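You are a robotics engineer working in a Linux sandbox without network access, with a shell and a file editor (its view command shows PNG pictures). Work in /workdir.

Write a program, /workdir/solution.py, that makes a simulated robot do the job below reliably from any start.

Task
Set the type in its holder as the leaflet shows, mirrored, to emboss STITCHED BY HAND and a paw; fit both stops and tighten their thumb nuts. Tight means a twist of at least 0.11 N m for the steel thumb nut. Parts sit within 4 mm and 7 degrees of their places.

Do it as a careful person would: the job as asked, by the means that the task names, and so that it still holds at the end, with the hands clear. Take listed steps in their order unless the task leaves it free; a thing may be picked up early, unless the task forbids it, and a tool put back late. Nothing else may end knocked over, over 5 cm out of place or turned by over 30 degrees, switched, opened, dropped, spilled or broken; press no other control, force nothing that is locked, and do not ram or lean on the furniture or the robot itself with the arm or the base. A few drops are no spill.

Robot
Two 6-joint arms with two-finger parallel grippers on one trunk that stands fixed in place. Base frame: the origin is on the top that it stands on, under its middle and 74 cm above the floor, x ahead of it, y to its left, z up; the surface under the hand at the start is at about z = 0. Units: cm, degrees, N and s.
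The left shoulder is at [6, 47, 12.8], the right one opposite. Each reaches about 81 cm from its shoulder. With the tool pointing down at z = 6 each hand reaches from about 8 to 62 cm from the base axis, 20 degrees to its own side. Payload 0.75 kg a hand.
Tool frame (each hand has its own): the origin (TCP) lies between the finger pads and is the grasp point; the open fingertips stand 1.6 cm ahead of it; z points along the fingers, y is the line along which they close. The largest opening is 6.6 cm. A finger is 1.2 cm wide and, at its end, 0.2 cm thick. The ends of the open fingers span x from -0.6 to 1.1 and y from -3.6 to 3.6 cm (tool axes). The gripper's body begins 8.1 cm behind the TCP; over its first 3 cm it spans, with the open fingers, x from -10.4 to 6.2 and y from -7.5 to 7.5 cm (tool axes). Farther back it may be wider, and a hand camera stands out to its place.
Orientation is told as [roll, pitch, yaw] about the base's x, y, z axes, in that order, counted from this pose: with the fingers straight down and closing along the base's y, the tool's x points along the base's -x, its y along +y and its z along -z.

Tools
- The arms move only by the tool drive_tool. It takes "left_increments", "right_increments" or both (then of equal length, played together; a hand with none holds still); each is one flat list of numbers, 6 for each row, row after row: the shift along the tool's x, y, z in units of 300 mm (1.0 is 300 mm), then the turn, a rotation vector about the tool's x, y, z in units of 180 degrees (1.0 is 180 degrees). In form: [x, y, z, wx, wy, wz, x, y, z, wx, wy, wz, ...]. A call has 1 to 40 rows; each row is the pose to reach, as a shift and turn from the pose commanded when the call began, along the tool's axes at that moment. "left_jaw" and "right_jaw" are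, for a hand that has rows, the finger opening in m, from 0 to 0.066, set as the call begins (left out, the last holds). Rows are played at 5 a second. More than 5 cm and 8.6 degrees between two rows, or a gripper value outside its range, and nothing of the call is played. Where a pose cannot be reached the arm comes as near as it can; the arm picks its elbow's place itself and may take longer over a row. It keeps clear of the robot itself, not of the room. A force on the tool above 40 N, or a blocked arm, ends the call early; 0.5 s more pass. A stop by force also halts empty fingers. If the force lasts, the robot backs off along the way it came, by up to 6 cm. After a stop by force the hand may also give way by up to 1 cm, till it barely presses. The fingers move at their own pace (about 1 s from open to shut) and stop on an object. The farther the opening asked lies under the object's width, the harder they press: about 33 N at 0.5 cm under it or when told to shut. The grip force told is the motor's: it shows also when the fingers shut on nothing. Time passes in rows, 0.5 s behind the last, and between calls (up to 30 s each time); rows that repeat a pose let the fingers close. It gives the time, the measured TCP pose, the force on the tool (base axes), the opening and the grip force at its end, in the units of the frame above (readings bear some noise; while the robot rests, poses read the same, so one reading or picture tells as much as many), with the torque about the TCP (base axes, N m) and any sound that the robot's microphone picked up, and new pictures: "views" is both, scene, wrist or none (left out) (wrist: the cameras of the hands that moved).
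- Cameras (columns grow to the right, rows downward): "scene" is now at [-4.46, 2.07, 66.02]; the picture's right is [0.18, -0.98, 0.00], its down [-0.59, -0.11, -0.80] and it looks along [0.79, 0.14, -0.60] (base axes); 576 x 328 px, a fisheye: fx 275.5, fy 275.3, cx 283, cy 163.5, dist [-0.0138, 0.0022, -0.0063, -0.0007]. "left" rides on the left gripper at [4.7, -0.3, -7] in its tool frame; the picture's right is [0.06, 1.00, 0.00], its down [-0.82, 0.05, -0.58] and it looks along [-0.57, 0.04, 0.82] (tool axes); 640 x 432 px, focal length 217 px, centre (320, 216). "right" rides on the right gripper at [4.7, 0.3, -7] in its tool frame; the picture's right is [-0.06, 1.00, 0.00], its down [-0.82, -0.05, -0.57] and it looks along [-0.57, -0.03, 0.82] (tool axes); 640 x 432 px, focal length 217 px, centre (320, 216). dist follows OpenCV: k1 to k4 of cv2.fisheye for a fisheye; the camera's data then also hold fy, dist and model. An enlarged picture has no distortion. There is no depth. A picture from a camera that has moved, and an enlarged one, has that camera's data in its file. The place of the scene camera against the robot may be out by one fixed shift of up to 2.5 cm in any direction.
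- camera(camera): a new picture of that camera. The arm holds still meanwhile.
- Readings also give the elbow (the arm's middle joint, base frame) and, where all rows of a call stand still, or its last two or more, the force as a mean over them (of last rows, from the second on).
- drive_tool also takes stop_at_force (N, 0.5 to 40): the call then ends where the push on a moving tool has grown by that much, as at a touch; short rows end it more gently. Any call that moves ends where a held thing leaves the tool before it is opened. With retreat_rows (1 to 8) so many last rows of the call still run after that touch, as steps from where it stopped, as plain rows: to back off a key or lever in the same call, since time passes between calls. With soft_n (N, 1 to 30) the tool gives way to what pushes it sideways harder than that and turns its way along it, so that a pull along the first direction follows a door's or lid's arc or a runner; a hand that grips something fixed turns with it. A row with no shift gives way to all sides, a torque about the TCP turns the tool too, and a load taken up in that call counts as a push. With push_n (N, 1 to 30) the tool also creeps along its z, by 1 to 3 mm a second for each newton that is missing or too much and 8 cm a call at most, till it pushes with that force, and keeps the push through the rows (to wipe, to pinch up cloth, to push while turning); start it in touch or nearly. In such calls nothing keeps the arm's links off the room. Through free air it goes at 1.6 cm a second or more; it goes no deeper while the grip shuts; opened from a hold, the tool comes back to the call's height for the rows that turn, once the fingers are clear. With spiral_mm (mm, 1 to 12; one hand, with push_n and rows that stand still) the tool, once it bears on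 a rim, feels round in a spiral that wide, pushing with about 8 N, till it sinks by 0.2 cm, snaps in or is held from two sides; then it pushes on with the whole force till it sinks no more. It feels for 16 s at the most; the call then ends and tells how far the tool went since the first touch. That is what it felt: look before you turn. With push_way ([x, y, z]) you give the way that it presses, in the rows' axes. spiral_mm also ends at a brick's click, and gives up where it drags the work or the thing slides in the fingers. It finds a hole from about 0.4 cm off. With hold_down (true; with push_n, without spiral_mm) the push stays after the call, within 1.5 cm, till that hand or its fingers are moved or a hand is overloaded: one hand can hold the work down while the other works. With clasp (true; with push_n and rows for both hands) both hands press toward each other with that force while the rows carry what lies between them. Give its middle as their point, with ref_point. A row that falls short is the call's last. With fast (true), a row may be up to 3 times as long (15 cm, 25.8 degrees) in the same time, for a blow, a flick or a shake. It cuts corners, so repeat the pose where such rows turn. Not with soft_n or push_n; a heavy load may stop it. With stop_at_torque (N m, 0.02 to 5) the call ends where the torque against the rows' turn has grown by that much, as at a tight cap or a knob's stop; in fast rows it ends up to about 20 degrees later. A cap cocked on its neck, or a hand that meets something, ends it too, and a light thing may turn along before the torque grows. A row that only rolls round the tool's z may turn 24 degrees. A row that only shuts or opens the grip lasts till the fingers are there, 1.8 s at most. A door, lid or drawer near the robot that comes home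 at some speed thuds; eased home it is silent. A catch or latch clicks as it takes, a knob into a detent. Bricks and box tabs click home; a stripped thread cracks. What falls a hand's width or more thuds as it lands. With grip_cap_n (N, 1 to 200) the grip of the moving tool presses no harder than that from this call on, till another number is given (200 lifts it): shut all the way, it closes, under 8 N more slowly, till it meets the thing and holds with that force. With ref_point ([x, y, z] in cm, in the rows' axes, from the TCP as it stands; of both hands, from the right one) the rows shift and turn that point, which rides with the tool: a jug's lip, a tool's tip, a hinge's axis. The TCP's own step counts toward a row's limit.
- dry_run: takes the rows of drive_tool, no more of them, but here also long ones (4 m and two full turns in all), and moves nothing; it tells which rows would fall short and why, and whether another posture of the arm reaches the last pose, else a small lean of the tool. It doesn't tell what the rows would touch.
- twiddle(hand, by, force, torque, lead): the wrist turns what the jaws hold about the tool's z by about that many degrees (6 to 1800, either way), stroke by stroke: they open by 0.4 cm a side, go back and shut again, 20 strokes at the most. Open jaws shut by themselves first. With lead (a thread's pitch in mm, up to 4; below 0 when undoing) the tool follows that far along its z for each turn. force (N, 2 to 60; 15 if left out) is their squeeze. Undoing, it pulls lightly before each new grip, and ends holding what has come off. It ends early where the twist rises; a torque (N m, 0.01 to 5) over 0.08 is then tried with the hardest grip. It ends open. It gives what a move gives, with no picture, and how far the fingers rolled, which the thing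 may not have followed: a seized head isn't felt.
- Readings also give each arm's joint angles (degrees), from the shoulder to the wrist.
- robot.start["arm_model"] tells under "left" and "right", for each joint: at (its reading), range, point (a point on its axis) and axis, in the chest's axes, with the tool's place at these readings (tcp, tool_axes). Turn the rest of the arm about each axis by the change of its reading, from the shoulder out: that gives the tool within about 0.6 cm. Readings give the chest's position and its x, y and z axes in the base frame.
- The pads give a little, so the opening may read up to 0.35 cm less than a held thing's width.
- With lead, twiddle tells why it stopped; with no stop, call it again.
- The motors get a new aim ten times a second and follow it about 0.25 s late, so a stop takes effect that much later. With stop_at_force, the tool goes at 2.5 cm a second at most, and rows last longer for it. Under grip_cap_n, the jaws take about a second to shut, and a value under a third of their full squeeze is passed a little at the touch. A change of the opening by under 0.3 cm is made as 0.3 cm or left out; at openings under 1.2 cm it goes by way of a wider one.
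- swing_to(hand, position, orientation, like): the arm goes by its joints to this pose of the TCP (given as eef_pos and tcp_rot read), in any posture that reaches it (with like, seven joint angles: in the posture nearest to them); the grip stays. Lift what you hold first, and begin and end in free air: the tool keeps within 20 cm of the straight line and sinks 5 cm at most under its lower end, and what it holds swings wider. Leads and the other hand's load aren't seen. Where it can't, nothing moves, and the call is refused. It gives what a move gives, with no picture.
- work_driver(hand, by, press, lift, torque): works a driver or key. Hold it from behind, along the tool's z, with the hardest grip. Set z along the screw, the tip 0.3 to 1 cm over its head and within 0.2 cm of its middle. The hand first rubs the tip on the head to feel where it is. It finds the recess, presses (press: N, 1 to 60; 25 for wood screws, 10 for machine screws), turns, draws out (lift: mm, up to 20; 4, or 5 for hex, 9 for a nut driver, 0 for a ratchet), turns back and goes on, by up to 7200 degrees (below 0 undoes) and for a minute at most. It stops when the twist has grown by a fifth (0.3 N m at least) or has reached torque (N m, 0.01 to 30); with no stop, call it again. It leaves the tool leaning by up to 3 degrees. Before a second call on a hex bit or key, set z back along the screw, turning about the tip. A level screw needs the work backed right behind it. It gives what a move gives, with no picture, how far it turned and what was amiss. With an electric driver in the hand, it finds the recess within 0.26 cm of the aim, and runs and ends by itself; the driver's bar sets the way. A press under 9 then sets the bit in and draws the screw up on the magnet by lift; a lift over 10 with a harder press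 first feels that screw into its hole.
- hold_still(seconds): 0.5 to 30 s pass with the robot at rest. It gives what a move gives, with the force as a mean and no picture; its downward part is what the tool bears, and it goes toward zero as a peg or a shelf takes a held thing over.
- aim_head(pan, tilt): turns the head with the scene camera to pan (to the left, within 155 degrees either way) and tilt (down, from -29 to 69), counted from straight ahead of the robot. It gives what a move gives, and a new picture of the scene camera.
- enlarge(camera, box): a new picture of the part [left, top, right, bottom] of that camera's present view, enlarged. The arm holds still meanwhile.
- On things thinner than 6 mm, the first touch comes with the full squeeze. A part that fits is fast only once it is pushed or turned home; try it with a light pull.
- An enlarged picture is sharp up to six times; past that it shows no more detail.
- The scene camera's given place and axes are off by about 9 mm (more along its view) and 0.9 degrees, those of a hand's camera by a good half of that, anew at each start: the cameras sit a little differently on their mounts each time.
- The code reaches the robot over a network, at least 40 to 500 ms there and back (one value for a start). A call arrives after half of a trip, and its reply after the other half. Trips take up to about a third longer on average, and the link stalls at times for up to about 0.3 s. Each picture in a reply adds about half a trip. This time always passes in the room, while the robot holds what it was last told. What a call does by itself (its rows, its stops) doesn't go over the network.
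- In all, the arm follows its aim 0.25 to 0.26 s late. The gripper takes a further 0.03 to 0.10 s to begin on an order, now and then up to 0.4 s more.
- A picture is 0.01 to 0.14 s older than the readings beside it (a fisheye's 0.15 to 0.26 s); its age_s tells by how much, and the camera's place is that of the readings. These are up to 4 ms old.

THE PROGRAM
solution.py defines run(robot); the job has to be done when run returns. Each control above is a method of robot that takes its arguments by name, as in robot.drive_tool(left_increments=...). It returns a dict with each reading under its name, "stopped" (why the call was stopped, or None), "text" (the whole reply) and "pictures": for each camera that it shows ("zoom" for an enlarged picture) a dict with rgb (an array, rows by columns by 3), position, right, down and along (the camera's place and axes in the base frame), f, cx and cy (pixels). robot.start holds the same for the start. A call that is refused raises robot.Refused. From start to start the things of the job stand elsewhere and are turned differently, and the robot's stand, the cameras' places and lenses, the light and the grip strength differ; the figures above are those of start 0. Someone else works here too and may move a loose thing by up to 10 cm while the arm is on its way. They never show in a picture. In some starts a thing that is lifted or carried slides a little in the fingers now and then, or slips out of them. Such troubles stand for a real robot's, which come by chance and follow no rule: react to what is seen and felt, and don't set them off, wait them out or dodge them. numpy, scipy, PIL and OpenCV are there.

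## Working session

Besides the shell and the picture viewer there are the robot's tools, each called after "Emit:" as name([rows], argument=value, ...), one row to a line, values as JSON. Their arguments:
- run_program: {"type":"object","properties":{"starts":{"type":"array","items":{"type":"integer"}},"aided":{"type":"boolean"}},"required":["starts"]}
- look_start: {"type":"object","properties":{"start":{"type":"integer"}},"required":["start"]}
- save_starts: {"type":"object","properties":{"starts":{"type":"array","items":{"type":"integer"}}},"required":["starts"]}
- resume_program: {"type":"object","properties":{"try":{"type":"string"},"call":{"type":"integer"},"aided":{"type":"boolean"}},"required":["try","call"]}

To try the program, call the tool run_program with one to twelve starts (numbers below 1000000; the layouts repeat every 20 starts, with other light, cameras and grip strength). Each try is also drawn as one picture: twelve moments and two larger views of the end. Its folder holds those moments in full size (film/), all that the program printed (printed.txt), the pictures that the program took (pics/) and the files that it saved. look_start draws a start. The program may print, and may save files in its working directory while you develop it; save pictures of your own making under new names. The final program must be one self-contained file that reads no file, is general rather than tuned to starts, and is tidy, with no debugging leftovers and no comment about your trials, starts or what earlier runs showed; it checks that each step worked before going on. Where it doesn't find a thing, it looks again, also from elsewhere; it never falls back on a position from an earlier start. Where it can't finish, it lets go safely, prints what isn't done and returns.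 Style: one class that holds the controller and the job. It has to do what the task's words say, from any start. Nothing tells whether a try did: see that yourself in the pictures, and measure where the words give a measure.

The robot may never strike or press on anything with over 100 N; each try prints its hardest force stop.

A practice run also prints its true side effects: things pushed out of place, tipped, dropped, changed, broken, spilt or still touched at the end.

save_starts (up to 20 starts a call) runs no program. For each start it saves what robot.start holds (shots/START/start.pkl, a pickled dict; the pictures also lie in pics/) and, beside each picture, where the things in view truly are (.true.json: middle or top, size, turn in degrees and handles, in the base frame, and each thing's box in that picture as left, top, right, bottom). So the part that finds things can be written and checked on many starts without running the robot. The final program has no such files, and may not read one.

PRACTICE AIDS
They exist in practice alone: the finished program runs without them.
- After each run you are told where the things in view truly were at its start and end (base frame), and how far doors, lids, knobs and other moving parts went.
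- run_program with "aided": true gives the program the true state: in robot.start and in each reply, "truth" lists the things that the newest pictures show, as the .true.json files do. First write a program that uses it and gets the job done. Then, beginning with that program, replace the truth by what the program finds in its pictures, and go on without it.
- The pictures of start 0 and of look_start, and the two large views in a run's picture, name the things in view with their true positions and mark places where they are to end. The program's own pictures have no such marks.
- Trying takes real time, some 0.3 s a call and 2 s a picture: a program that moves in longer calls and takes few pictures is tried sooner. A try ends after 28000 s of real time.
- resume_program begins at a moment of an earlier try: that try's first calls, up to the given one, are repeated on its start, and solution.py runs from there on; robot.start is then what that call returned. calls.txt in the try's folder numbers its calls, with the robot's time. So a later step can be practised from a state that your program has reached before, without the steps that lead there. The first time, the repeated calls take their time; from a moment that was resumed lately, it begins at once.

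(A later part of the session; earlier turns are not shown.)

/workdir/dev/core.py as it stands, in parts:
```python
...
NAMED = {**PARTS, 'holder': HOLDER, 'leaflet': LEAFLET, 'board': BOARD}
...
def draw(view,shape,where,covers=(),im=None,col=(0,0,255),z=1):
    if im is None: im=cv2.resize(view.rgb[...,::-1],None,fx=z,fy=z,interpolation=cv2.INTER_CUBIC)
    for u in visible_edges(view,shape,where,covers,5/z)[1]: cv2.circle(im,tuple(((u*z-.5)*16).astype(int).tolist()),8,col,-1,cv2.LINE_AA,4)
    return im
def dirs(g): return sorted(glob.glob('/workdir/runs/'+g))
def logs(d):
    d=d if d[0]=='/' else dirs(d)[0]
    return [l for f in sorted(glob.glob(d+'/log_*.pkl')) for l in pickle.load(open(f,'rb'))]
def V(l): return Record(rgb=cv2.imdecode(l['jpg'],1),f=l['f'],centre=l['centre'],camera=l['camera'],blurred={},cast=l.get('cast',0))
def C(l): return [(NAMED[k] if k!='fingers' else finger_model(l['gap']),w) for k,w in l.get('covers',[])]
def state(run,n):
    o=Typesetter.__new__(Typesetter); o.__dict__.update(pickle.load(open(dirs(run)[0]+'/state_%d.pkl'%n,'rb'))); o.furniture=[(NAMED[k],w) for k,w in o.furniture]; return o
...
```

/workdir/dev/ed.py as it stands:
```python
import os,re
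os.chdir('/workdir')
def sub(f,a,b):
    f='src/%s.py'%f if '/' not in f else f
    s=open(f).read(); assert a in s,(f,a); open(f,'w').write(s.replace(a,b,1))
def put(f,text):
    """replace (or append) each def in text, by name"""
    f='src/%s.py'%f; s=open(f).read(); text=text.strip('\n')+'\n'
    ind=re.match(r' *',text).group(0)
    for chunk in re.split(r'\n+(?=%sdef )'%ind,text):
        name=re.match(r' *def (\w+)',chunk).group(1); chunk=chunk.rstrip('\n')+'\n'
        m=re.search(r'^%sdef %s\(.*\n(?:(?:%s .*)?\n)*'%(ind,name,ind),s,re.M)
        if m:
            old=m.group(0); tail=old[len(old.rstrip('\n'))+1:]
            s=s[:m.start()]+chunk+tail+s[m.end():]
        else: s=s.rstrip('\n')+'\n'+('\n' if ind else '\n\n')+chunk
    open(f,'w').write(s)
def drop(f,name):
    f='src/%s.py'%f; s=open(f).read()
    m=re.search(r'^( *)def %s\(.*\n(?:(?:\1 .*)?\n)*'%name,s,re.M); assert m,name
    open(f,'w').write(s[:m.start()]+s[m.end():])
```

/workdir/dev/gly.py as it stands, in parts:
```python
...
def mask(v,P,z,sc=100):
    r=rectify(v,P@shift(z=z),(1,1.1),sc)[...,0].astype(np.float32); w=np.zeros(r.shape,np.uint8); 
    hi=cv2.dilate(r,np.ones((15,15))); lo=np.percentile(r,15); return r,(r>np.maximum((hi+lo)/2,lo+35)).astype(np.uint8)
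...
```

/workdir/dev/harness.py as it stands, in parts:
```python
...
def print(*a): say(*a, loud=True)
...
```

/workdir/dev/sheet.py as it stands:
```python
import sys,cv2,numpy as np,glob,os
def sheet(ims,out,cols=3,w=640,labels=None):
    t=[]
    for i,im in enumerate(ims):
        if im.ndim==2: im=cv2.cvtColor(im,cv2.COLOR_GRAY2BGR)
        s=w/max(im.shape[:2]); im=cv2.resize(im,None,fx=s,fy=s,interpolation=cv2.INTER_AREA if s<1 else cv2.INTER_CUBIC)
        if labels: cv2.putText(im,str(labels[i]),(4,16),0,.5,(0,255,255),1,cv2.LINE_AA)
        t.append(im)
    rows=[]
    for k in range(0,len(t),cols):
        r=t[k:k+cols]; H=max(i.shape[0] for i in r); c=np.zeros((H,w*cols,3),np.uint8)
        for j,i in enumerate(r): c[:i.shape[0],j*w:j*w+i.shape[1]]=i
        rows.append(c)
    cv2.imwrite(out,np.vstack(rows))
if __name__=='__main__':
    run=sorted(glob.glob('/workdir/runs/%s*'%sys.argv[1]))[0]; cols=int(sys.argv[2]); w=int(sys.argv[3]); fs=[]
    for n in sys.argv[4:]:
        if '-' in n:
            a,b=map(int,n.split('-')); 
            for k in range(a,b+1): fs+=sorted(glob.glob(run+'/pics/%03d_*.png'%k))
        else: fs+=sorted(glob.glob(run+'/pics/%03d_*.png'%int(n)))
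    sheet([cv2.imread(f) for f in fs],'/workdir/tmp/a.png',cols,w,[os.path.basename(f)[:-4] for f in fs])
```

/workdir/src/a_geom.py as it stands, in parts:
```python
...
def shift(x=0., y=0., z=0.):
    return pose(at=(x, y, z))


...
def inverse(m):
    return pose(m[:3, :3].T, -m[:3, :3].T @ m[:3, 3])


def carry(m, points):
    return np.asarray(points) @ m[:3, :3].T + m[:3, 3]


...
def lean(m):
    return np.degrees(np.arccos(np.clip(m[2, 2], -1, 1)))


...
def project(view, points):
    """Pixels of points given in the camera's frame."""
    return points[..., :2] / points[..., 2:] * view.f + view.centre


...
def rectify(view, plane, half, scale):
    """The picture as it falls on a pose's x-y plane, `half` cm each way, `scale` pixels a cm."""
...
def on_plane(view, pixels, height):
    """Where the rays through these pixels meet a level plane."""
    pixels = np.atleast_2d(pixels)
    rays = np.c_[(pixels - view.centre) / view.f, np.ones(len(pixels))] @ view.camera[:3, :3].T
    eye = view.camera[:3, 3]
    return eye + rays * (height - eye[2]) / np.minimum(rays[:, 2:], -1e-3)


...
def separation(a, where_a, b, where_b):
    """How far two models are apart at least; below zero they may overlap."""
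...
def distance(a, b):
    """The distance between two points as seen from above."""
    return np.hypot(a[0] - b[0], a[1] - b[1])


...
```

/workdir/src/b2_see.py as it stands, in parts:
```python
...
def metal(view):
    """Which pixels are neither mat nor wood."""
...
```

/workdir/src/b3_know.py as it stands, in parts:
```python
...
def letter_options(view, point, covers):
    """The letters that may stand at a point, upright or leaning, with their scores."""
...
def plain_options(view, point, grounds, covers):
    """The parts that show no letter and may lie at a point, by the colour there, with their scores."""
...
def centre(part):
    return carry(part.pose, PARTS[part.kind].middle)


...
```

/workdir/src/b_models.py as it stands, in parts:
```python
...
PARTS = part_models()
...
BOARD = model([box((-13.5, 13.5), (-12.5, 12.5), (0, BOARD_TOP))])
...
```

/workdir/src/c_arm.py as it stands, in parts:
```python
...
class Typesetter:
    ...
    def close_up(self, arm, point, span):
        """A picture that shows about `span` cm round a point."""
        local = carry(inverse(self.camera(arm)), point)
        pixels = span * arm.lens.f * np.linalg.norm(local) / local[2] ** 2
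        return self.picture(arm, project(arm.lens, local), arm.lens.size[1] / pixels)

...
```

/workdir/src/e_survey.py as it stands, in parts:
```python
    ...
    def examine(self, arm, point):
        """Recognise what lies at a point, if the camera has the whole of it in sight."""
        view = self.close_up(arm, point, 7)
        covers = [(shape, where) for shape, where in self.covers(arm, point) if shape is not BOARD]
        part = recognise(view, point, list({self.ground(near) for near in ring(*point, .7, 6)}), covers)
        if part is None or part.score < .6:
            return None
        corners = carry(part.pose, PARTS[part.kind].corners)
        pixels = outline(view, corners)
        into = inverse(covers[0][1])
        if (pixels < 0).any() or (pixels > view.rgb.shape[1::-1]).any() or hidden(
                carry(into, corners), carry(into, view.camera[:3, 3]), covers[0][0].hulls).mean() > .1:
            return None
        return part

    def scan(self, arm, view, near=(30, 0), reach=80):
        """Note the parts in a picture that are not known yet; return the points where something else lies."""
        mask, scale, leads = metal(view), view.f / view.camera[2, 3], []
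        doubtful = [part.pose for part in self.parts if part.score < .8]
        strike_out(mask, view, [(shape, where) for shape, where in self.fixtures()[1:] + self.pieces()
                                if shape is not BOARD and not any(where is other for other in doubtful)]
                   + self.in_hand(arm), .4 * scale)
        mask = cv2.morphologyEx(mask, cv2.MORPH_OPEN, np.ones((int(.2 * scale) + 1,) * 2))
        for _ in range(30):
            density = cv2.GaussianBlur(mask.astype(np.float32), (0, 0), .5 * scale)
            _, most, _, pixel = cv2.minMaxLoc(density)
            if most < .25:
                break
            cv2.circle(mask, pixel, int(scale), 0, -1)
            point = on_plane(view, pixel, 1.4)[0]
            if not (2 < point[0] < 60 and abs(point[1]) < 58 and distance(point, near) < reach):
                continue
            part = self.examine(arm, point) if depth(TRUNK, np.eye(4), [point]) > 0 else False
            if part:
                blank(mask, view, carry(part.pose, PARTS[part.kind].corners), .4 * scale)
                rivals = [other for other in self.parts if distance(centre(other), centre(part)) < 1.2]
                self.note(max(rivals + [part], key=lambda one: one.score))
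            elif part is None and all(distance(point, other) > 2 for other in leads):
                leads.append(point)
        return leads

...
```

```bash
cd /workdir && python dev/show.py 4 400 019_start49:685-705 && cat dev/show.py dev/core.py && grep -n "48\.[6-9][0-9] -3[89]\|49\.[0-9][0-9] -3[89]\|Setback" runs/019_start49/trace.txt
```

```text
9
"""show.py cols w RUN:n0-n1[:tag,tag] ...: logged pictures with the fits drawn"""
from core import *
ims=[];lab=[]
for a in sys.argv[3:]:
    run,span,*tags=a.split(':'); tags=tags[0].split(',') if tags else []; spans=[[int(x) for x in (s+'-'+s).split('-')[:2]] for s in span.split(',')]
    for l in logs(run):
        if any(a<=l['n']<=b for a,b in spans) and (not tags or l['tag'] in tags): im,t=shown(l); ims.append(im); lab.append(run.split('t')[-1]+'/'+t)
sheet(ims,'/workdir/tmp/a.png',int(sys.argv[1]),int(sys.argv[2]),lab); print(len(ims))
import numpy as np, cv2, pickle, sys, glob, time
sys.path.insert(0,'/workdir/dev')
from sheet import sheet
np.set_printoptions(precision=2,suppress=True,linewidth=200)
exec(''.join(open('/workdir/src/%s.py'%p).read() for p in '_head a_geom b_models b2_see b3_know b4_hold c_arm d_calibrate e_survey f_plan g_handle h_job'.split()))
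NAMED = {**PARTS, 'holder': HOLDER, 'leaflet': LEAFLET, 'board': BOARD}
def p6(m):
    v = untwist(m); return np.r_[v[:3], np.degrees(v[3:])]
def draw(view,shape,where,covers=(),im=None,col=(0,0,255),z=1):
    if im is None: im=cv2.resize(view.rgb[...,::-1],None,fx=z,fy=z,interpolation=cv2.INTER_CUBIC)
    for u in visible_edges(view,shape,where,covers,5/z)[1]: cv2.circle(im,tuple(((u*z-.5)*16).astype(int).tolist()),8,col,-1,cv2.LINE_AA,4)
    return im
def dirs(g): return sorted(glob.glob('/workdir/runs/'+g))
def logs(d):
    d=d if d[0]=='/' else dirs(d)[0]
    return [l for f in sorted(glob.glob(d+'/log_*.pkl')) for l in pickle.load(open(f,'rb'))]
def V(l): return Record(rgb=cv2.imdecode(l['jpg'],1),f=l['f'],centre=l['centre'],camera=l['camera'],blurred={},cast=l.get('cast',0))
def C(l): return [(NAMED[k] if k!='fingers' else finger_model(l['gap']),w) for k,w in l.get('covers',[])]
def state(run,n):
    o=Typesetter.__new__(Typesetter); o.__dict__.update(pickle.load(open(dirs(run)[0]+'/state_%d.pkl'%n,'rb'))); o.furniture=[(NAMED[k],w) for k,w in o.furniture]; return o
def shown(l):
    v=V(l); im=v.rgb[...,::-1].copy(); t=''
    if l.get('best'): r=l['best']; draw(v,PARTS[r['kind']],r['pose'],im=im); t='%s %.2f'%(r['kind'],r['score'])
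    elif l['fits']:
        name,g,p,c=l['fits'][-1] if l['tag'] in('see_load',) else max(l['fits'],key=lambda f:f[3]); draw(v,NAMED[name],p,im=im); t='%s %.2f'%(name,c)
    return im,'%d %s %s'%(l['n'],l['tag'],t)
24: 111   125   examine [ 49.04 -38.79   1.4 ] 1.6 1.03 lean 89 rests 1 [ 48.96 -38.87   1.04]
201: 648   704 Setback: stopped in row 3 (right hand): the held thing left the tool; the commanded pose is now the measured one
219: 687   740   examine [ 48.96 -38.87   1.04] 1.6 0.93 lean 78 rests 0 [ 49.21 -38.87   1.16]
220: 694   761  inspect 1.6 -> 1.6 0.93 lean 168 [ 49.21 -38.87   1.16]
222: 696   765 Setback: the 1.6 is not where it was
246: 764   843 Setback: stopped in row 6 (right hand): the held thing left the tool; the commanded pose is now the measured one
250: 774   856   examine [ 48.96 -38.84   1.4 ] 1.6 1.13 lean 89 rests 1 [ 48.96 -38.81   1.09]
265: 804   880   examine [ 48.96 -38.81   1.09] 1.6 0.96 lean 78 rests 0 [ 49.21 -38.83   1.14]
266: 811   902  inspect 1.6 -> 1.6 0.96 lean 168 [ 49.21 -38.83   1.14]
268: 813   905 Setback: the 1.6 is not where it was
270: 821   917  look_round [ 49.44 -38.99   3.82] leads 6
366: 995  1054   examine [ 48.93 -39.01   1.4 ] 1.6 1.06 lean 89 rests 1 [ 48.91 -38.96   1.07]
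371:1005  1061 Setback: the A is not in sight
389:1045  1080   examine [ 48.91 -38.96   1.07] 1.6 0.98 lean 78 rests 0 [ 49.2  -38.87   1.12]
392:1054  1105 Setback: the 1.6 is not where it was
394:1062  1116  look_round [ 49.26 -39.     3.94] leads 19
493:1203  1213   examine [ 48.99 -38.91   1.4 ] 1.6 1.02 lean 89 rests 1 [ 48.98 -38.9    1.09]
497:1212  1220 Setback: the A is not in sight
514:1249  1238   examine [ 48.98 -38.9    1.09] 1.6 0.96 lean 88 rests 1 [ 49.12 -38.89   1.08]
515:1255  1251  inspect 1.6 -> A 0.91 lean 90 [ 49.09 -38.83   0.98]
652:1654  1601 Setback: the stop does not go into its place
```

View /workdir/tmp/a.png

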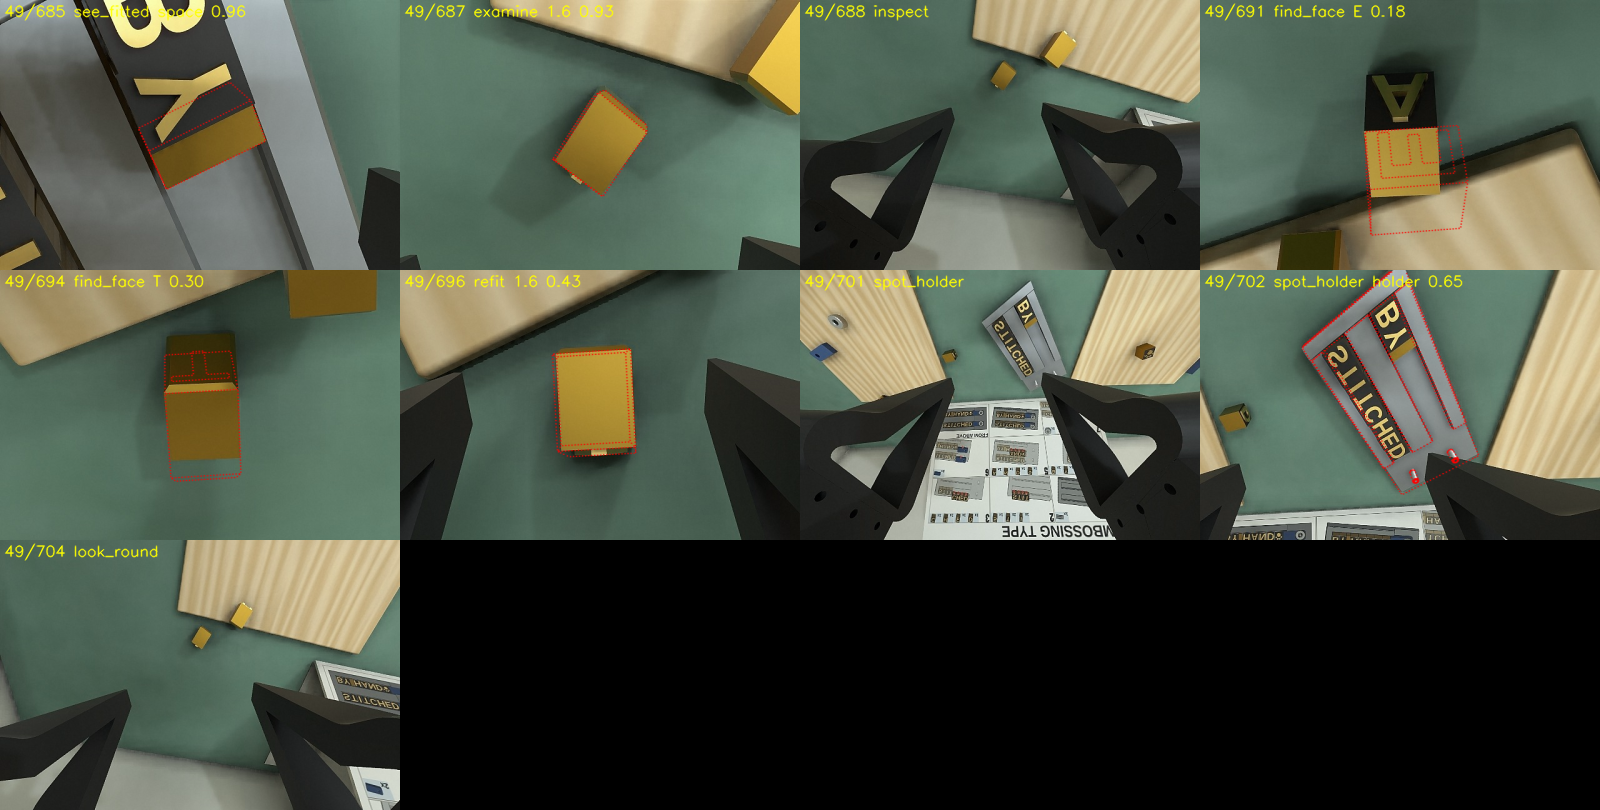

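```bash
cd /workdir && grep -h "parts " runs/01[69]_*/trace.txt | sed 's/.*leads/leads/' | tr '\n' ' '; cat > dev/t1.py <<'EOF'
from core import *
o=state('019_start49',732); print(np.array(o.leads))
o=state('019_start49',1247) if 0 else o
L=logs('019_start49'); ims=[]
for l in [l for l in L if l['n'] in (704,688) or l['tag']=='survey' and l['n']<200]:
    v=V(l); m=metal(v); ims+= [np.hstack([v.rgb[...,::-1],np.dstack([m*255]*3)])]
sheet(ims,'/workdir/tmp/a.png',2,800,[str(i) for i in range(len(ims))])
EOF
python dev/t1.py
```

```text
 122   131 parts ['stop:1.00', 'nut:0.93', 'Y:1.10', 'E:1.09', 'space:1.16', 'T:1.04', 'C:1.07', 'T:1.03', 'paw:1.04', 'N:1.08', 'stop:1.07', 'nut:0.88', 'B:1.12', 'H:1.13', '1.6:0.92@89', '1.6:1.14@89', '1.6:1.02@89', 'A:1.18', '1.4:0.92@89', 'I:1.08']  121   163 parts ['stop:1.04', 'E:1.07', '1.5:1.04@89', 'nut:1.02', 'space:1.17', 'paw:1.16', 'T:1.17', 'Y:1.22', 'C:1.18', 'N:1.15', 'stop:1.08', 'B:0.98', 'D:1.06', 'D:1.11', 'H:1.08', 'I:1.08', 'H:1.06', 'nut:0.82', 'S:1.09']  117   177 parts ['stop:1.09', 'space:1.21', 'nut:0.96', 'C:1.19', '1.5:1.01@89', 'Y:1.20', 'T:1.18', 'N:1.14', 'paw:1.14', 'E:1.14', 'nut:1.09', 'D:1.15', 'A:1.23', 'B:1.17', 'I:1.19', 'stop:1.07', '1.5:0.94@89', 'H:1.22', 'D:1.14', 'H:1.20']  122   172 parts ['stop:1.05', 'paw:1.08', 'T:1.16', 'N:1.13', 'nut:1.04', 'Y:1.18', 'space:0.99@10', 'T:1.08', 'C:1.14', 'E:1.13', '1.6:0.94@89', 'stop:1.06', 'nut:1.03', 'D:1.20', 'B:1.10', 'H:1.19', 'I:1.20', 'H:1.20', 'S:1.21', '1.6:1.05@87']  127   148 parts ['stop:1.07', 'Y:1.20', 'T:1.15', 'paw:1.09', 'E:1.12', 'N:1.09', 'T:1.14', 'C:1.16', 'nut:1.07', 'space:1.00', 'stop:1.13', '1.6:1.04@89', 'I:1.10', 'nut:0.89', 'D:1.10', 'B:1.07', 'A:1.16', 'H:1.14', 'S:1.18', 'D:1.11']  119   128 parts ['E:1.18', 'Y:1.16', 'space:1.21',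 'T:1.20', 'N:1.20', 'paw:1.19', '1.5:1.00@89', 'nut:1.01', 'stop:1.07', 'T:1.16', 'stop:1.08', 'D:1.13', 'D:1.17', 'H:1.13', 'B:1.11', 'nut:0.93', 'S:1.23', 'I:1.21', 'A:1.24', 'H:1.20'] leads 6 leads 14 leads 5 leads 4 leads 6 leads 5 leads 3 leads 4 leads 7 leads 5 leads 7 leads 4 [[ 33.92  57.58   1.4 ]
 [ 36.43  57.55   1.4 ]
 [ 50.96  57.95   1.4 ]
 [ 46.13  57.52   1.4 ]
 [ 31.16  17.95   1.4 ]
 [ 39.73 -18.48   1.4 ]]
```

View /workdir/tmp/a.png

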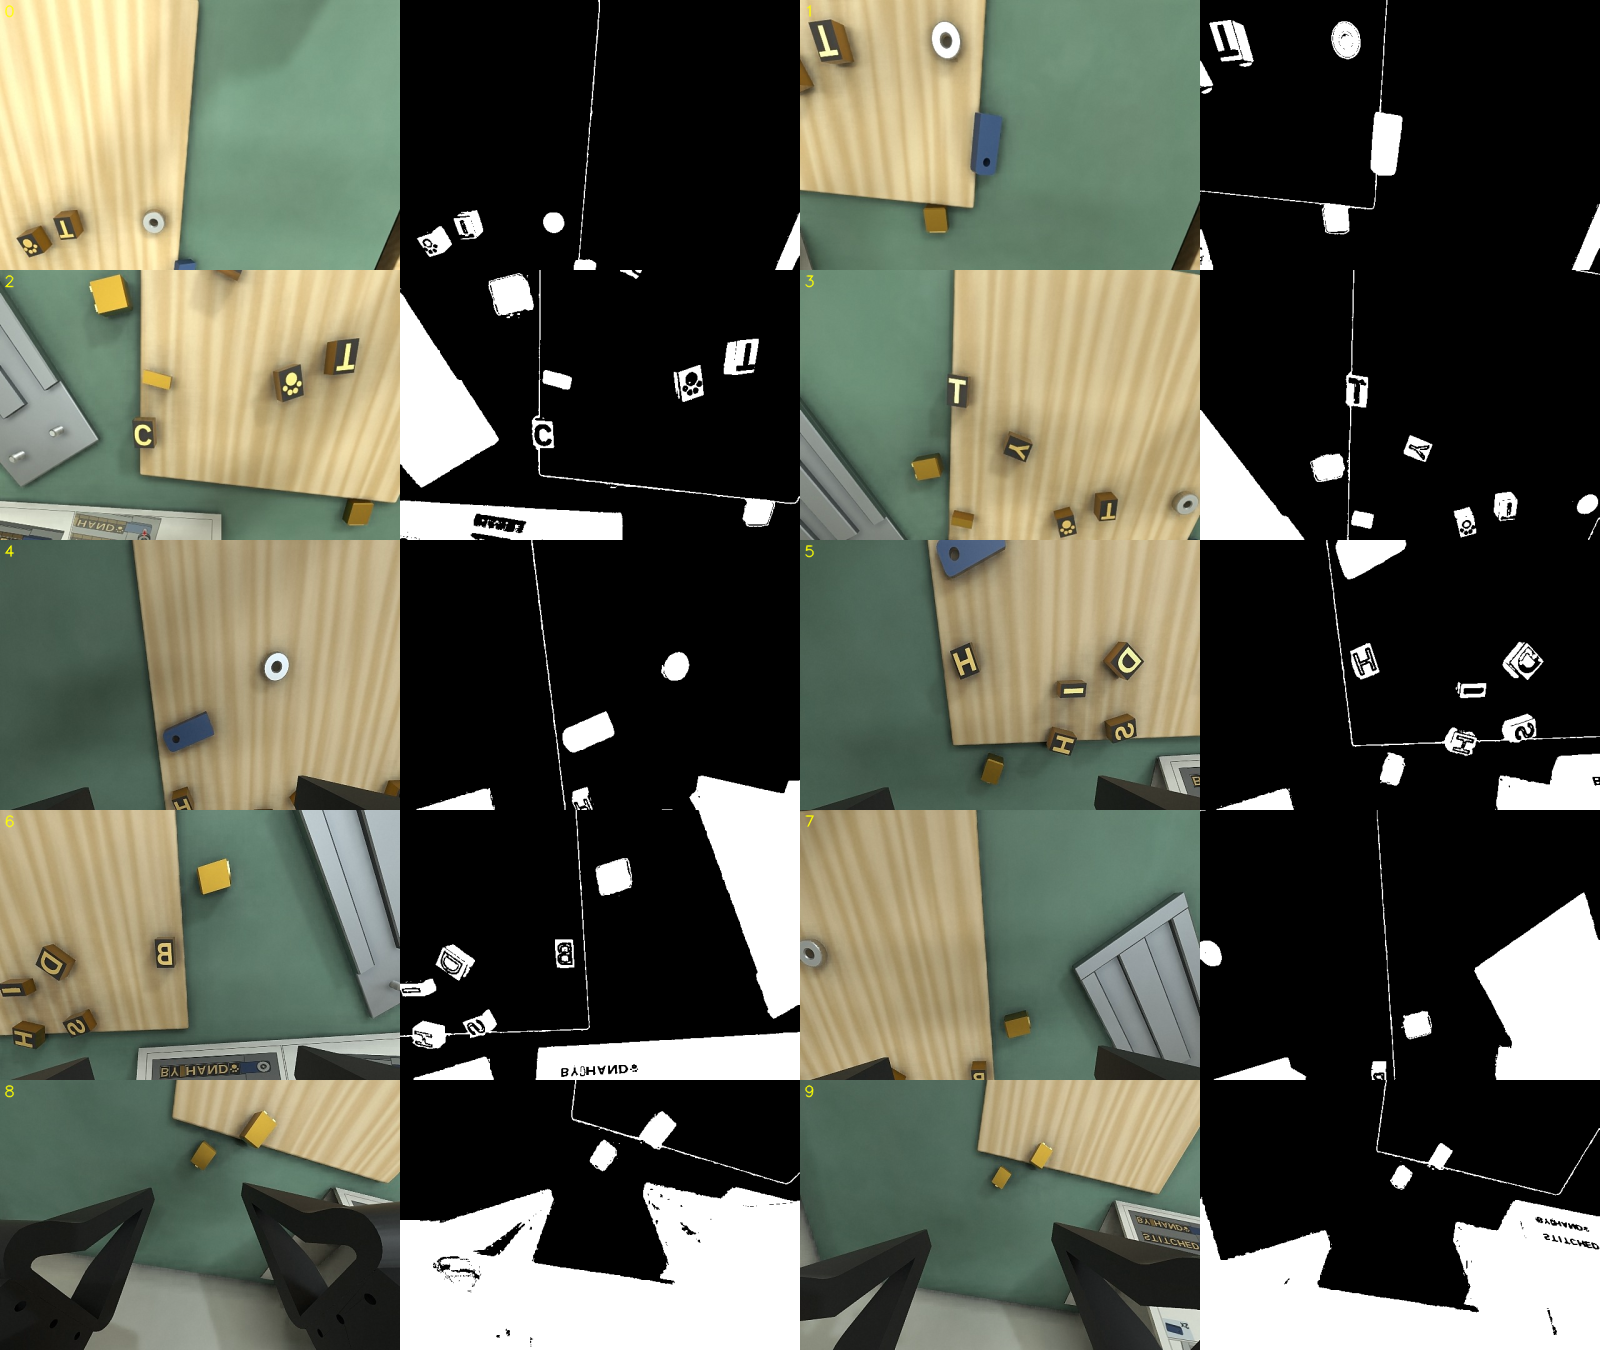

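```bash
cd /workdir && cat > dev/t1.py <<'EOF'
from core import *
# where do wide non-mat regions begin?
for d in dirs('019_*'):
    L=[l for l in logs(d) if l['tag'] in('survey','look_round','inspect','spot_holder')]
    acc=np.zeros((260,150)); cnt=acc.copy()
    for l in L[:60]:
        v=V(l); m=metal(v); w=Record(**v.__dict__); w.rgb=np.dstack([m*255,np.ones_like(m)*255,(v.rgb.max(2)>60).astype(np.uint8)*255])
        f=rectify(w,shift(37.5,0,0),(37.5,65),2); ok=(f[...,1]>250)&(f[...,2]>250)
        acc+=ok*f[...,0]/255; cnt+=ok
    im=np.where(cnt>0,acc/np.maximum(cnt,1)*255,128).astype(np.uint8)
    ims=globals().setdefault('ims',[]); im=cv2.cvtColor(cv2.resize(im,None,fx=2,fy=2),cv2.COLOR_GRAY2BGR)
    cv2.rectangle(im,(8,(65-56)*4),(240,(65+56)*4),(0,0,255)); ims.append(im)
cv2.imwrite('/workdir/tmp/a.png',np.vstack([np.hstack(ims[:6]),np.hstack(ims[6:12])]))
EOF
python dev/t1.py
```

```text
(no output)
```

View /workdir/tmp/a.png

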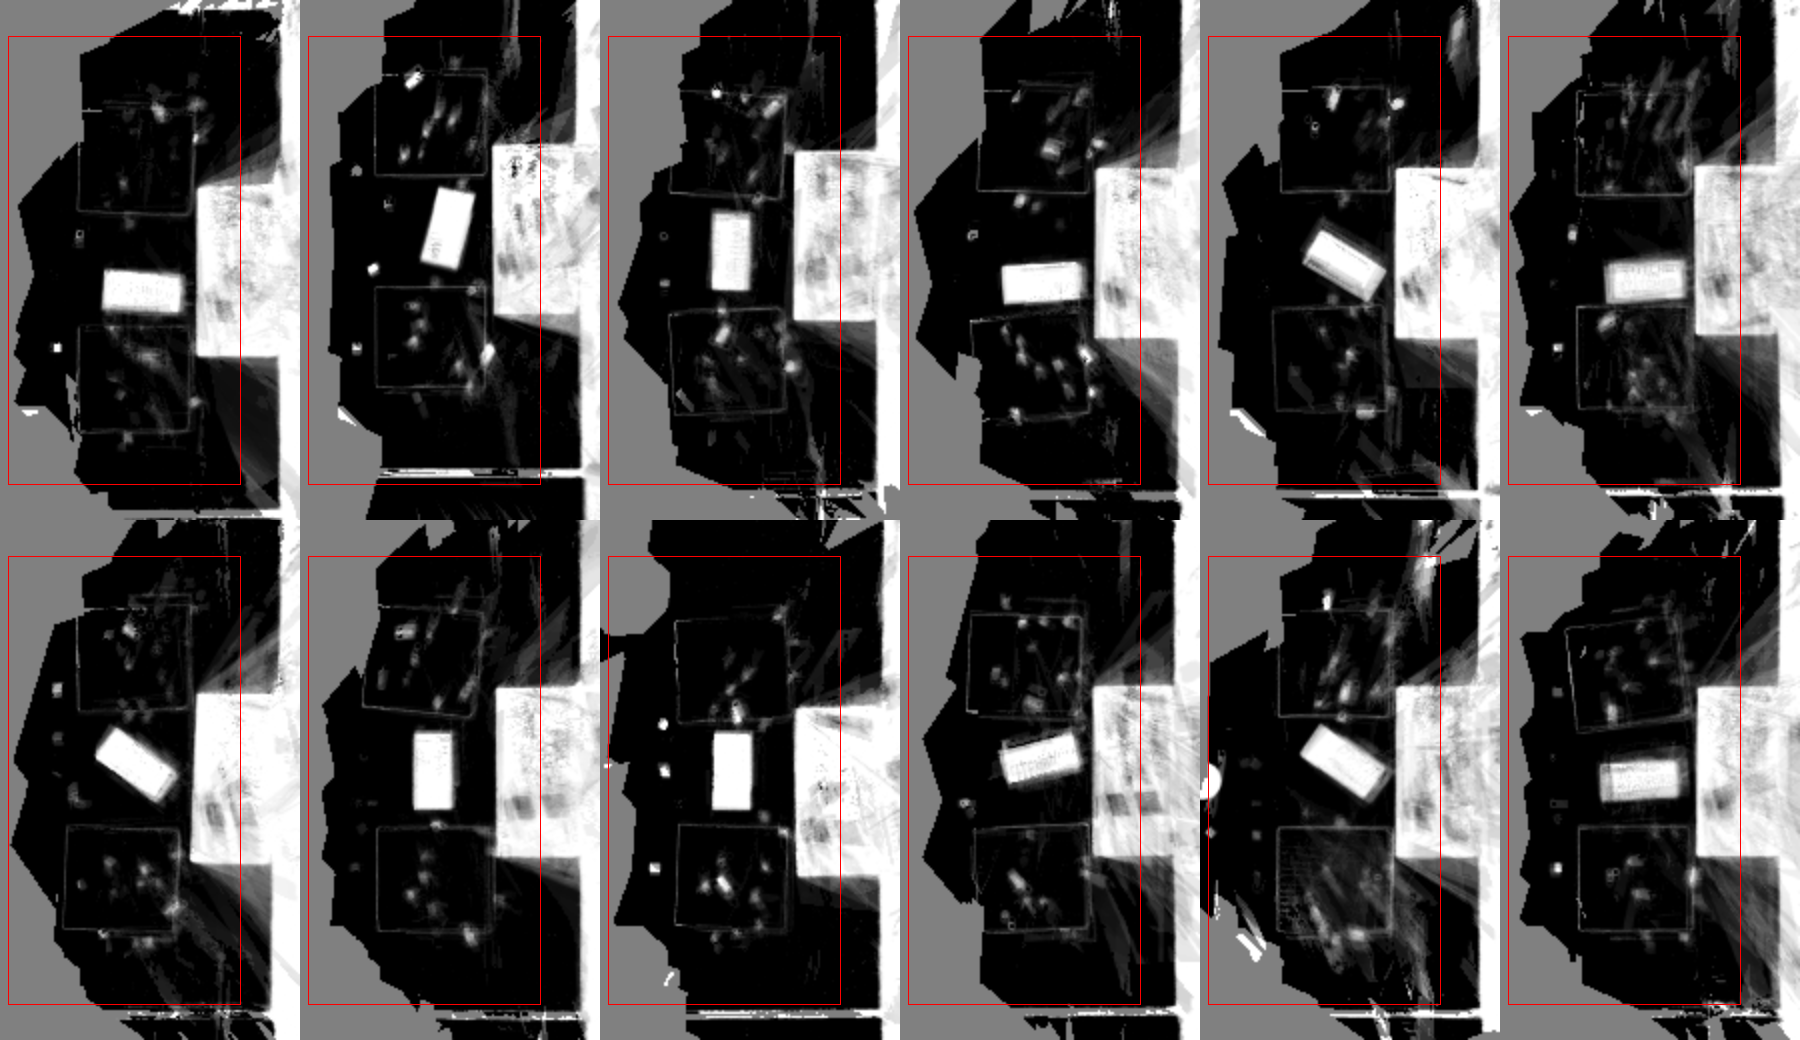

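```bash
cd /workdir && cat > dev/e1.py <<'EOF'
from ed import *
sub('e_survey', """        for _ in range(30):
            density = cv2.GaussianBlur(mask.astype(np.float32), (0, 0), .5 * scale)
            _, most, _, pixel = cv2.minMaxLoc(density)
            if most < .25:
                break
            cv2.circle(mask, pixel, int(scale), 0, -1)
            point = on_plane(view, pixel, 1.4)[0]
            if not (2 < point[0] < 60 and abs(point[1]) < 58 and distance(point, near) < reach):
                continue
""", """        x, y, _ = on_plane(view, np.indices(mask.shape)[::-1].reshape(2, -1).T, 1.4).T
        inside = ((2 < x) & (x < 60) & (abs(y) < 56) & (distance((x, y), near) < reach)).reshape(mask.shape)
        for _ in range(30):
            density = cv2.GaussianBlur(mask.astype(np.float32), (0, 0), .5 * scale)
            _, most, _, pixel = cv2.minMaxLoc(density * inside)
            if most < .25:
                break
            cv2.circle(mask, pixel, int(scale), 0, -1)
            point = on_plane(view, pixel, 1.4)[0]
""")
EOF
(cd dev && python e1.py); cat > dev/t1.py <<'EOF'
from core import *
L=logs('019_start49'); ims=[]; lab=[]
for n in (687,804,1045):
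    l=[l for l in L if l['n']==n][0]; v=V(l)
    point=on_plane(v, project(v, carry(inverse(v.camera), l['point'])), np.mean(l['grounds']) + 1)[0]
    os_=sorted(plain_options(v,point,l['grounds'],C(l)),key=lambda o:-o.score)
    print(n,l['grounds'],[(t['name'],t) for t in l['truth'] or [] if 0])
    for o in os_[:8]: print('  ',o.kind,'%.2f'%o.score,o.rests,round(lean(o.pose)),centre(o))
    for o in [os_[0],[o for o in os_ if o.rests][0]]: ims.append(draw(v,PARTS[o.kind],o.pose,z=2)[200:700,300:1000]); lab.append('%s %.2f'%(o.kind,o.score))
sheet(ims,'/workdir/tmp/a.png',2,700,lab)
EOF
python dev/t1.py
```

```text
687 [0.0] []
   1.6 0.92 False 78 [ 49.21 -38.87   1.18]
   1.6 0.85 True 90 [ 49.04 -38.81   1.07]
   1.6 0.84 True 89 [ 49.15 -38.85   1.13]
   1.5 0.79 True 90 [ 49.05 -38.78   1.16]
   1.5 0.77 False 73 [ 49.24 -38.9    1.4 ]
   1.5 0.76 True 89 [ 49.13 -38.85   1.3 ]
   1.4 0.66 False 78 [ 49.18 -38.92   1.23]
   1.6 0.65 True 179 [ 49.08 -38.82   1.16]
804 [0.0] []
   1.6 1.03 True 88 [ 49.08 -38.78   1.04]
   1.6 0.93 True 89 [ 49.15 -38.81   1.08]
   1.6 0.93 False 79 [ 49.2  -38.83   1.16]
   1.5 0.85 True 88 [ 49.06 -38.82   1.11]
   1.5 0.81 False 79 [ 49.17 -38.87   1.25]
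   1.5 0.76 True 89 [ 49.12 -38.85   1.24]
   1.4 0.71 True 88 [ 49.04 -38.87   1.12]
   1.4 0.66 False 79 [ 49.16 -38.92   1.21]
1045 [0.0] []
   1.6 1.05 True 88 [ 49.08 -38.82   1.02]
   1.6 0.97 False 78 [ 49.18 -38.9    1.14]
   1.6 0.96 True 89 [ 49.14 -38.85   1.06]
   1.5 0.83 True 87 [ 49.06 -38.86   1.07]
   1.5 0.81 False 78 [ 49.17 -38.91   1.19]
   1.5 0.76 True 89 [ 49.11 -38.89   1.2 ]
   1.6 0.69 True 178 [ 49.07 -38.82   1.14]
   1.4 0.69 True 88 [ 49.03 -38.91   1.1 ]
```

View /workdir/tmp/a.png

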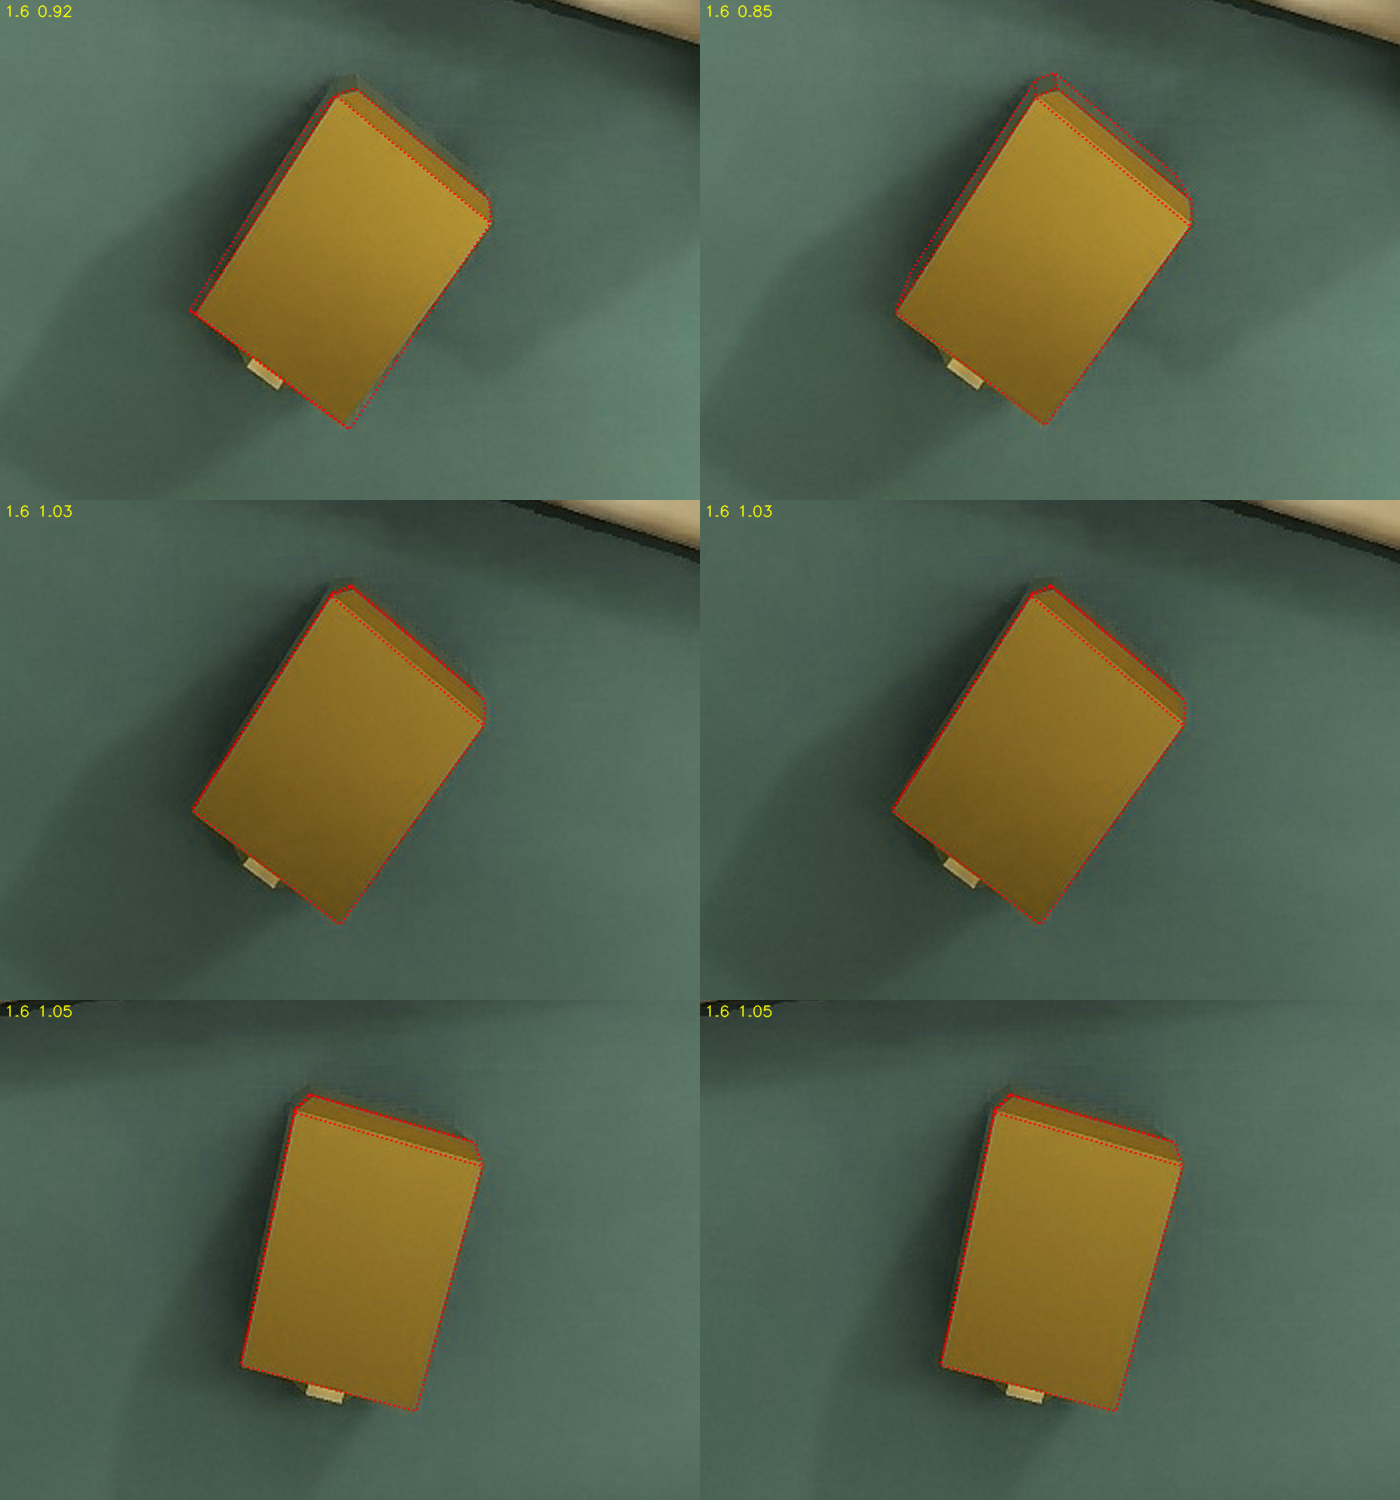

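```bash
cd /workdir && cat > dev/e1.py <<'EOF'
from ed import *
put('b3_know', '''
def propped(part, things):
    """Whether a part touches one of these things that it could lean on."""
    shape = PARTS[part.kind]
    foot = carry(part.pose, shape.corners)[:, 2].min()
    return any(carry(where, other.corners)[:, 2].max() > foot + .4
               and separation(shape, part.pose, other, where) < .3 for other, where in things)


def recognise(view, point, grounds, things):
    """The part that a close-up shows at a point, with its pose and a score; None if there is none."""
    point = on_plane(view, project(view, carry(inverse(view.camera), point)), np.mean(grounds) + 1)[0]
    covers = [(shape, where) for shape, where in things if shape is not BOARD]
    known = [carry(where, shape.middle) for shape, where in covers]
    options = [option for option in letter_options(view, point, covers)
               if all(distance(centre(option), other) > .6 for other in known)]
    if max([option.score for option in options], default=0) < .8:
        options += plain_options(view, point, grounds, covers)
    for option in options:
        option.score -= .2 * (not option.rests and not propped(option, things))
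    return max(options, key=lambda option: option.score, default=None)
''')
sub('e_survey', """        view = self.close_up(arm, point, 7)
        covers = [(shape, where) for shape, where in self.covers(arm, point) if shape is not BOARD]
""", """        view, covers = self.close_up(arm, point, 7), self.covers(arm, point)
""")
EOF
(cd dev && python e1.py); cat > dev/t1.py <<'EOF'
from core import *
ims=[];lab=[];tot=0
for d in dirs('01[689]_*'):
    st=sorted(glob.glob(d+'/state_*.pkl'))
    if not st: continue
    fur=[(NAMED[k],w) for k,w in pickle.load(open(st[0],'rb'))['furniture']]
    for l in logs(d):
        b=l.get('best')
        if l['tag']!='examine' or not b: continue
        tot+=1
        if b['rests'] or b['score']<.6: continue
        p=Record(**b); things=C(l)+fur
        if propped(p,things): print(d[-11:],l['n'],'propped',b['kind'],'%.2f'%b['score'],round(lean(b['pose']))); continue
        v=V(l); r=recognise(v,l['point'],l['grounds'],things)
        print(d[-11:],l['n'],'FREE',b['kind'],'%.2f'%b['score'],round(lean(b['pose'])),'->',r.kind,'%.2f'%r.score,round(lean(r.pose)),r.rests, l.get('result') is not None)
        ims.append(draw(v,PARTS[r.kind],r.pose)); lab.append('%s/%d %s %.2f'%(d[-2:],l['n'],r.kind,r.score))
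print(tot); sheet(ims,'/workdir/tmp/a.png',5,340,lab)
EOF
python dev/t1.py
```

```text
018_start53 112 FREE 1.6 0.86 78 -> 1.6 0.79 90 True True
019_start41 110 propped stop 0.68 16
019_start41 1049 propped stop 0.76 19
019_start41 1051 propped stop 0.69 17
019_start43 99 propped stop 0.74 18
019_start43 120 propped stop 0.73 18
019_start43 138 FREE stop 0.95 6 -> stop 0.85 0 True True
019_start43 269 FREE 1.6 0.80 85 -> 1.6 0.74 90 True True
019_start43 312 propped 1.4 0.69 103
019_start43 351 propped 1.5 0.70 74
019_start43 354 propped 1.4 0.64 67
019_start43 360 propped 1.5 0.74 73
019_start43 466 FREE I 0.73 10 -> I 0.64 0 True False
019_start43 595 propped stop 0.61 18
019_start43 705 FREE stop 0.73 19 -> stop 0.50 19 False True
019_start43 1247 propped stop 0.89 19
019_start44 120 propped nut 0.81 38
019_start44 1197 propped nut 0.84 38
019_start48 111 propped nut 0.82 42
019_start48 115 FREE space 0.65 4 -> 1.0 0.47 91 True False
019_start48 119 FREE space 0.61 4 -> 1.0 0.48 91 True False
019_start48 120 FREE space 0.60 3 -> 1.0 0.48 91 True False
019_start48 227 FREE 1.6 0.99 76 -> 1.6 0.89 91 True True
019_start48 579 FREE 1.6 0.97 76 -> 1.6 0.88 90 True True
019_start48 625 FREE 1.6 0.98 77 -> 1.6 0.78 90 True True
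019_start48 764 FREE space 0.97 9 -> space 0.85 0 True True
019_start48 1071 propped nut 0.81 42
019_start49 79 propped stop 0.84 30
019_start49 93 FREE 1.6 0.78 78 -> 1.6 0.68 90 True True
019_start49 687 FREE 1.6 0.93 78 -> 1.6 0.85 90 True True
019_start49 804 FREE 1.6 0.96 79 -> 1.6 1.03 88 True True
019_start49 934 propped stop 0.91 32
019_start49 965 propped paw 1.02 20
019_start49 967 propped paw 1.09 20
019_start49 969 propped paw 1.07 20
019_start49 1045 FREE 1.6 0.98 78 -> 1.6 1.05 88 True True
019_start49 1152 propped stop 0.93 32
019_start49 1509 FREE stop 0.98 2 -> stop 0.90 1 True True
019_start49 1747 propped stop 0.91 32
019_start51 81 propped nut 0.83 33
019_start51 344 FREE 1.5 0.87 83 -> 1.6 0.80 90 True True
019_start51 364 FREE 1.5 0.87 80 -> 1.6 0.79 90 True True
019_start51 685 FREE 1.4 0.89 80 -> 1.6 0.90 90 True True
019_start51 835 FREE 1.5 0.87 80 -> 1.6 0.72 90 True True
019_start51 1238 propped nut 0.80 34
019_start51 1240 propped nut 0.80 34
019_start52 79 propped stop 0.77 15
019_start52 95 propped nut 0.81 36
019_start52 111 FREE 1.4 0.76 77 -> 1.4 0.73 90 True True
019_start52 299 FREE 1.5 1.01 78 -> 1.5 1.07 87 True True
019_start52 365 FREE 1.5 0.95 78 -> 1.5 1.03 88 True True
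019_start52 733 FREE space 0.99 12 -> space 0.80 1 True True
019_start52 992 FREE stop 0.79 14 -> stop 0.61 3 True True
019_start52 1274 propped nut 0.78 36
019_start52 1276 propped nut 0.79 35
019_start54 113 propped H 0.78 20
019_start54 118 FREE stop 0.94 10 -> stop 0.86 3 True False
019_start54 120 FREE stop 0.95 11 -> stop 0.84 3 True False
019_start54 121 propped H 0.92 21
019_start54 123 FREE stop 0.95 11 -> stop 0.89 3 True False
019_start54 124 FREE stop 0.94 11 -> stop 0.86 3 True False
019_start54 126 FREE stop 0.95 11 -> stop 0.87 3 True False
019_start54 127 FREE stop 0.94 11 -> stop 0.78 0 True False
019_start54 129 FREE stop 0.95 10 -> stop 0.90 3 True False
019_start54 130 FREE stop 0.95 11 -> stop 0.84 3 True False
019_start54 210 FREE 1.6 0.87 77 -> 1.6 0.81 90 True True
019_start54 410 FREE stop 1.00 8 -> stop 0.80 0 True True
019_start54 430 FREE H 1.08 21 -> H 0.85 17 False True
019_start54 550 propped H 1.09 21
019_start56 239 FREE 1.6 0.75 83 -> 1.6 0.72 90 True True
019_start56 839 FREE stop 1.02 2 -> stop 1.01 4 True True
019_start57 80 propped stop 0.75 27
019_start57 90 propped stop 0.76 27
019_start57 98 FREE 1.6 1.02 76 -> 1.6 0.95 89 True True
019_start57 116 propped nut 0.86 38
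019_start57 119 propped A 0.73 13
019_start57 203 FREE 1.6 0.86 80 -> 1.6 0.81 90 True True
019_start57 226 propped stop 0.61 23
019_start57 1152 propped stop 0.93 27
019_start57 1411 propped nut 0.82 38
019_start58 88 propped stop 0.86 23
019_start58 909 propped stop 0.88 23
1027
```

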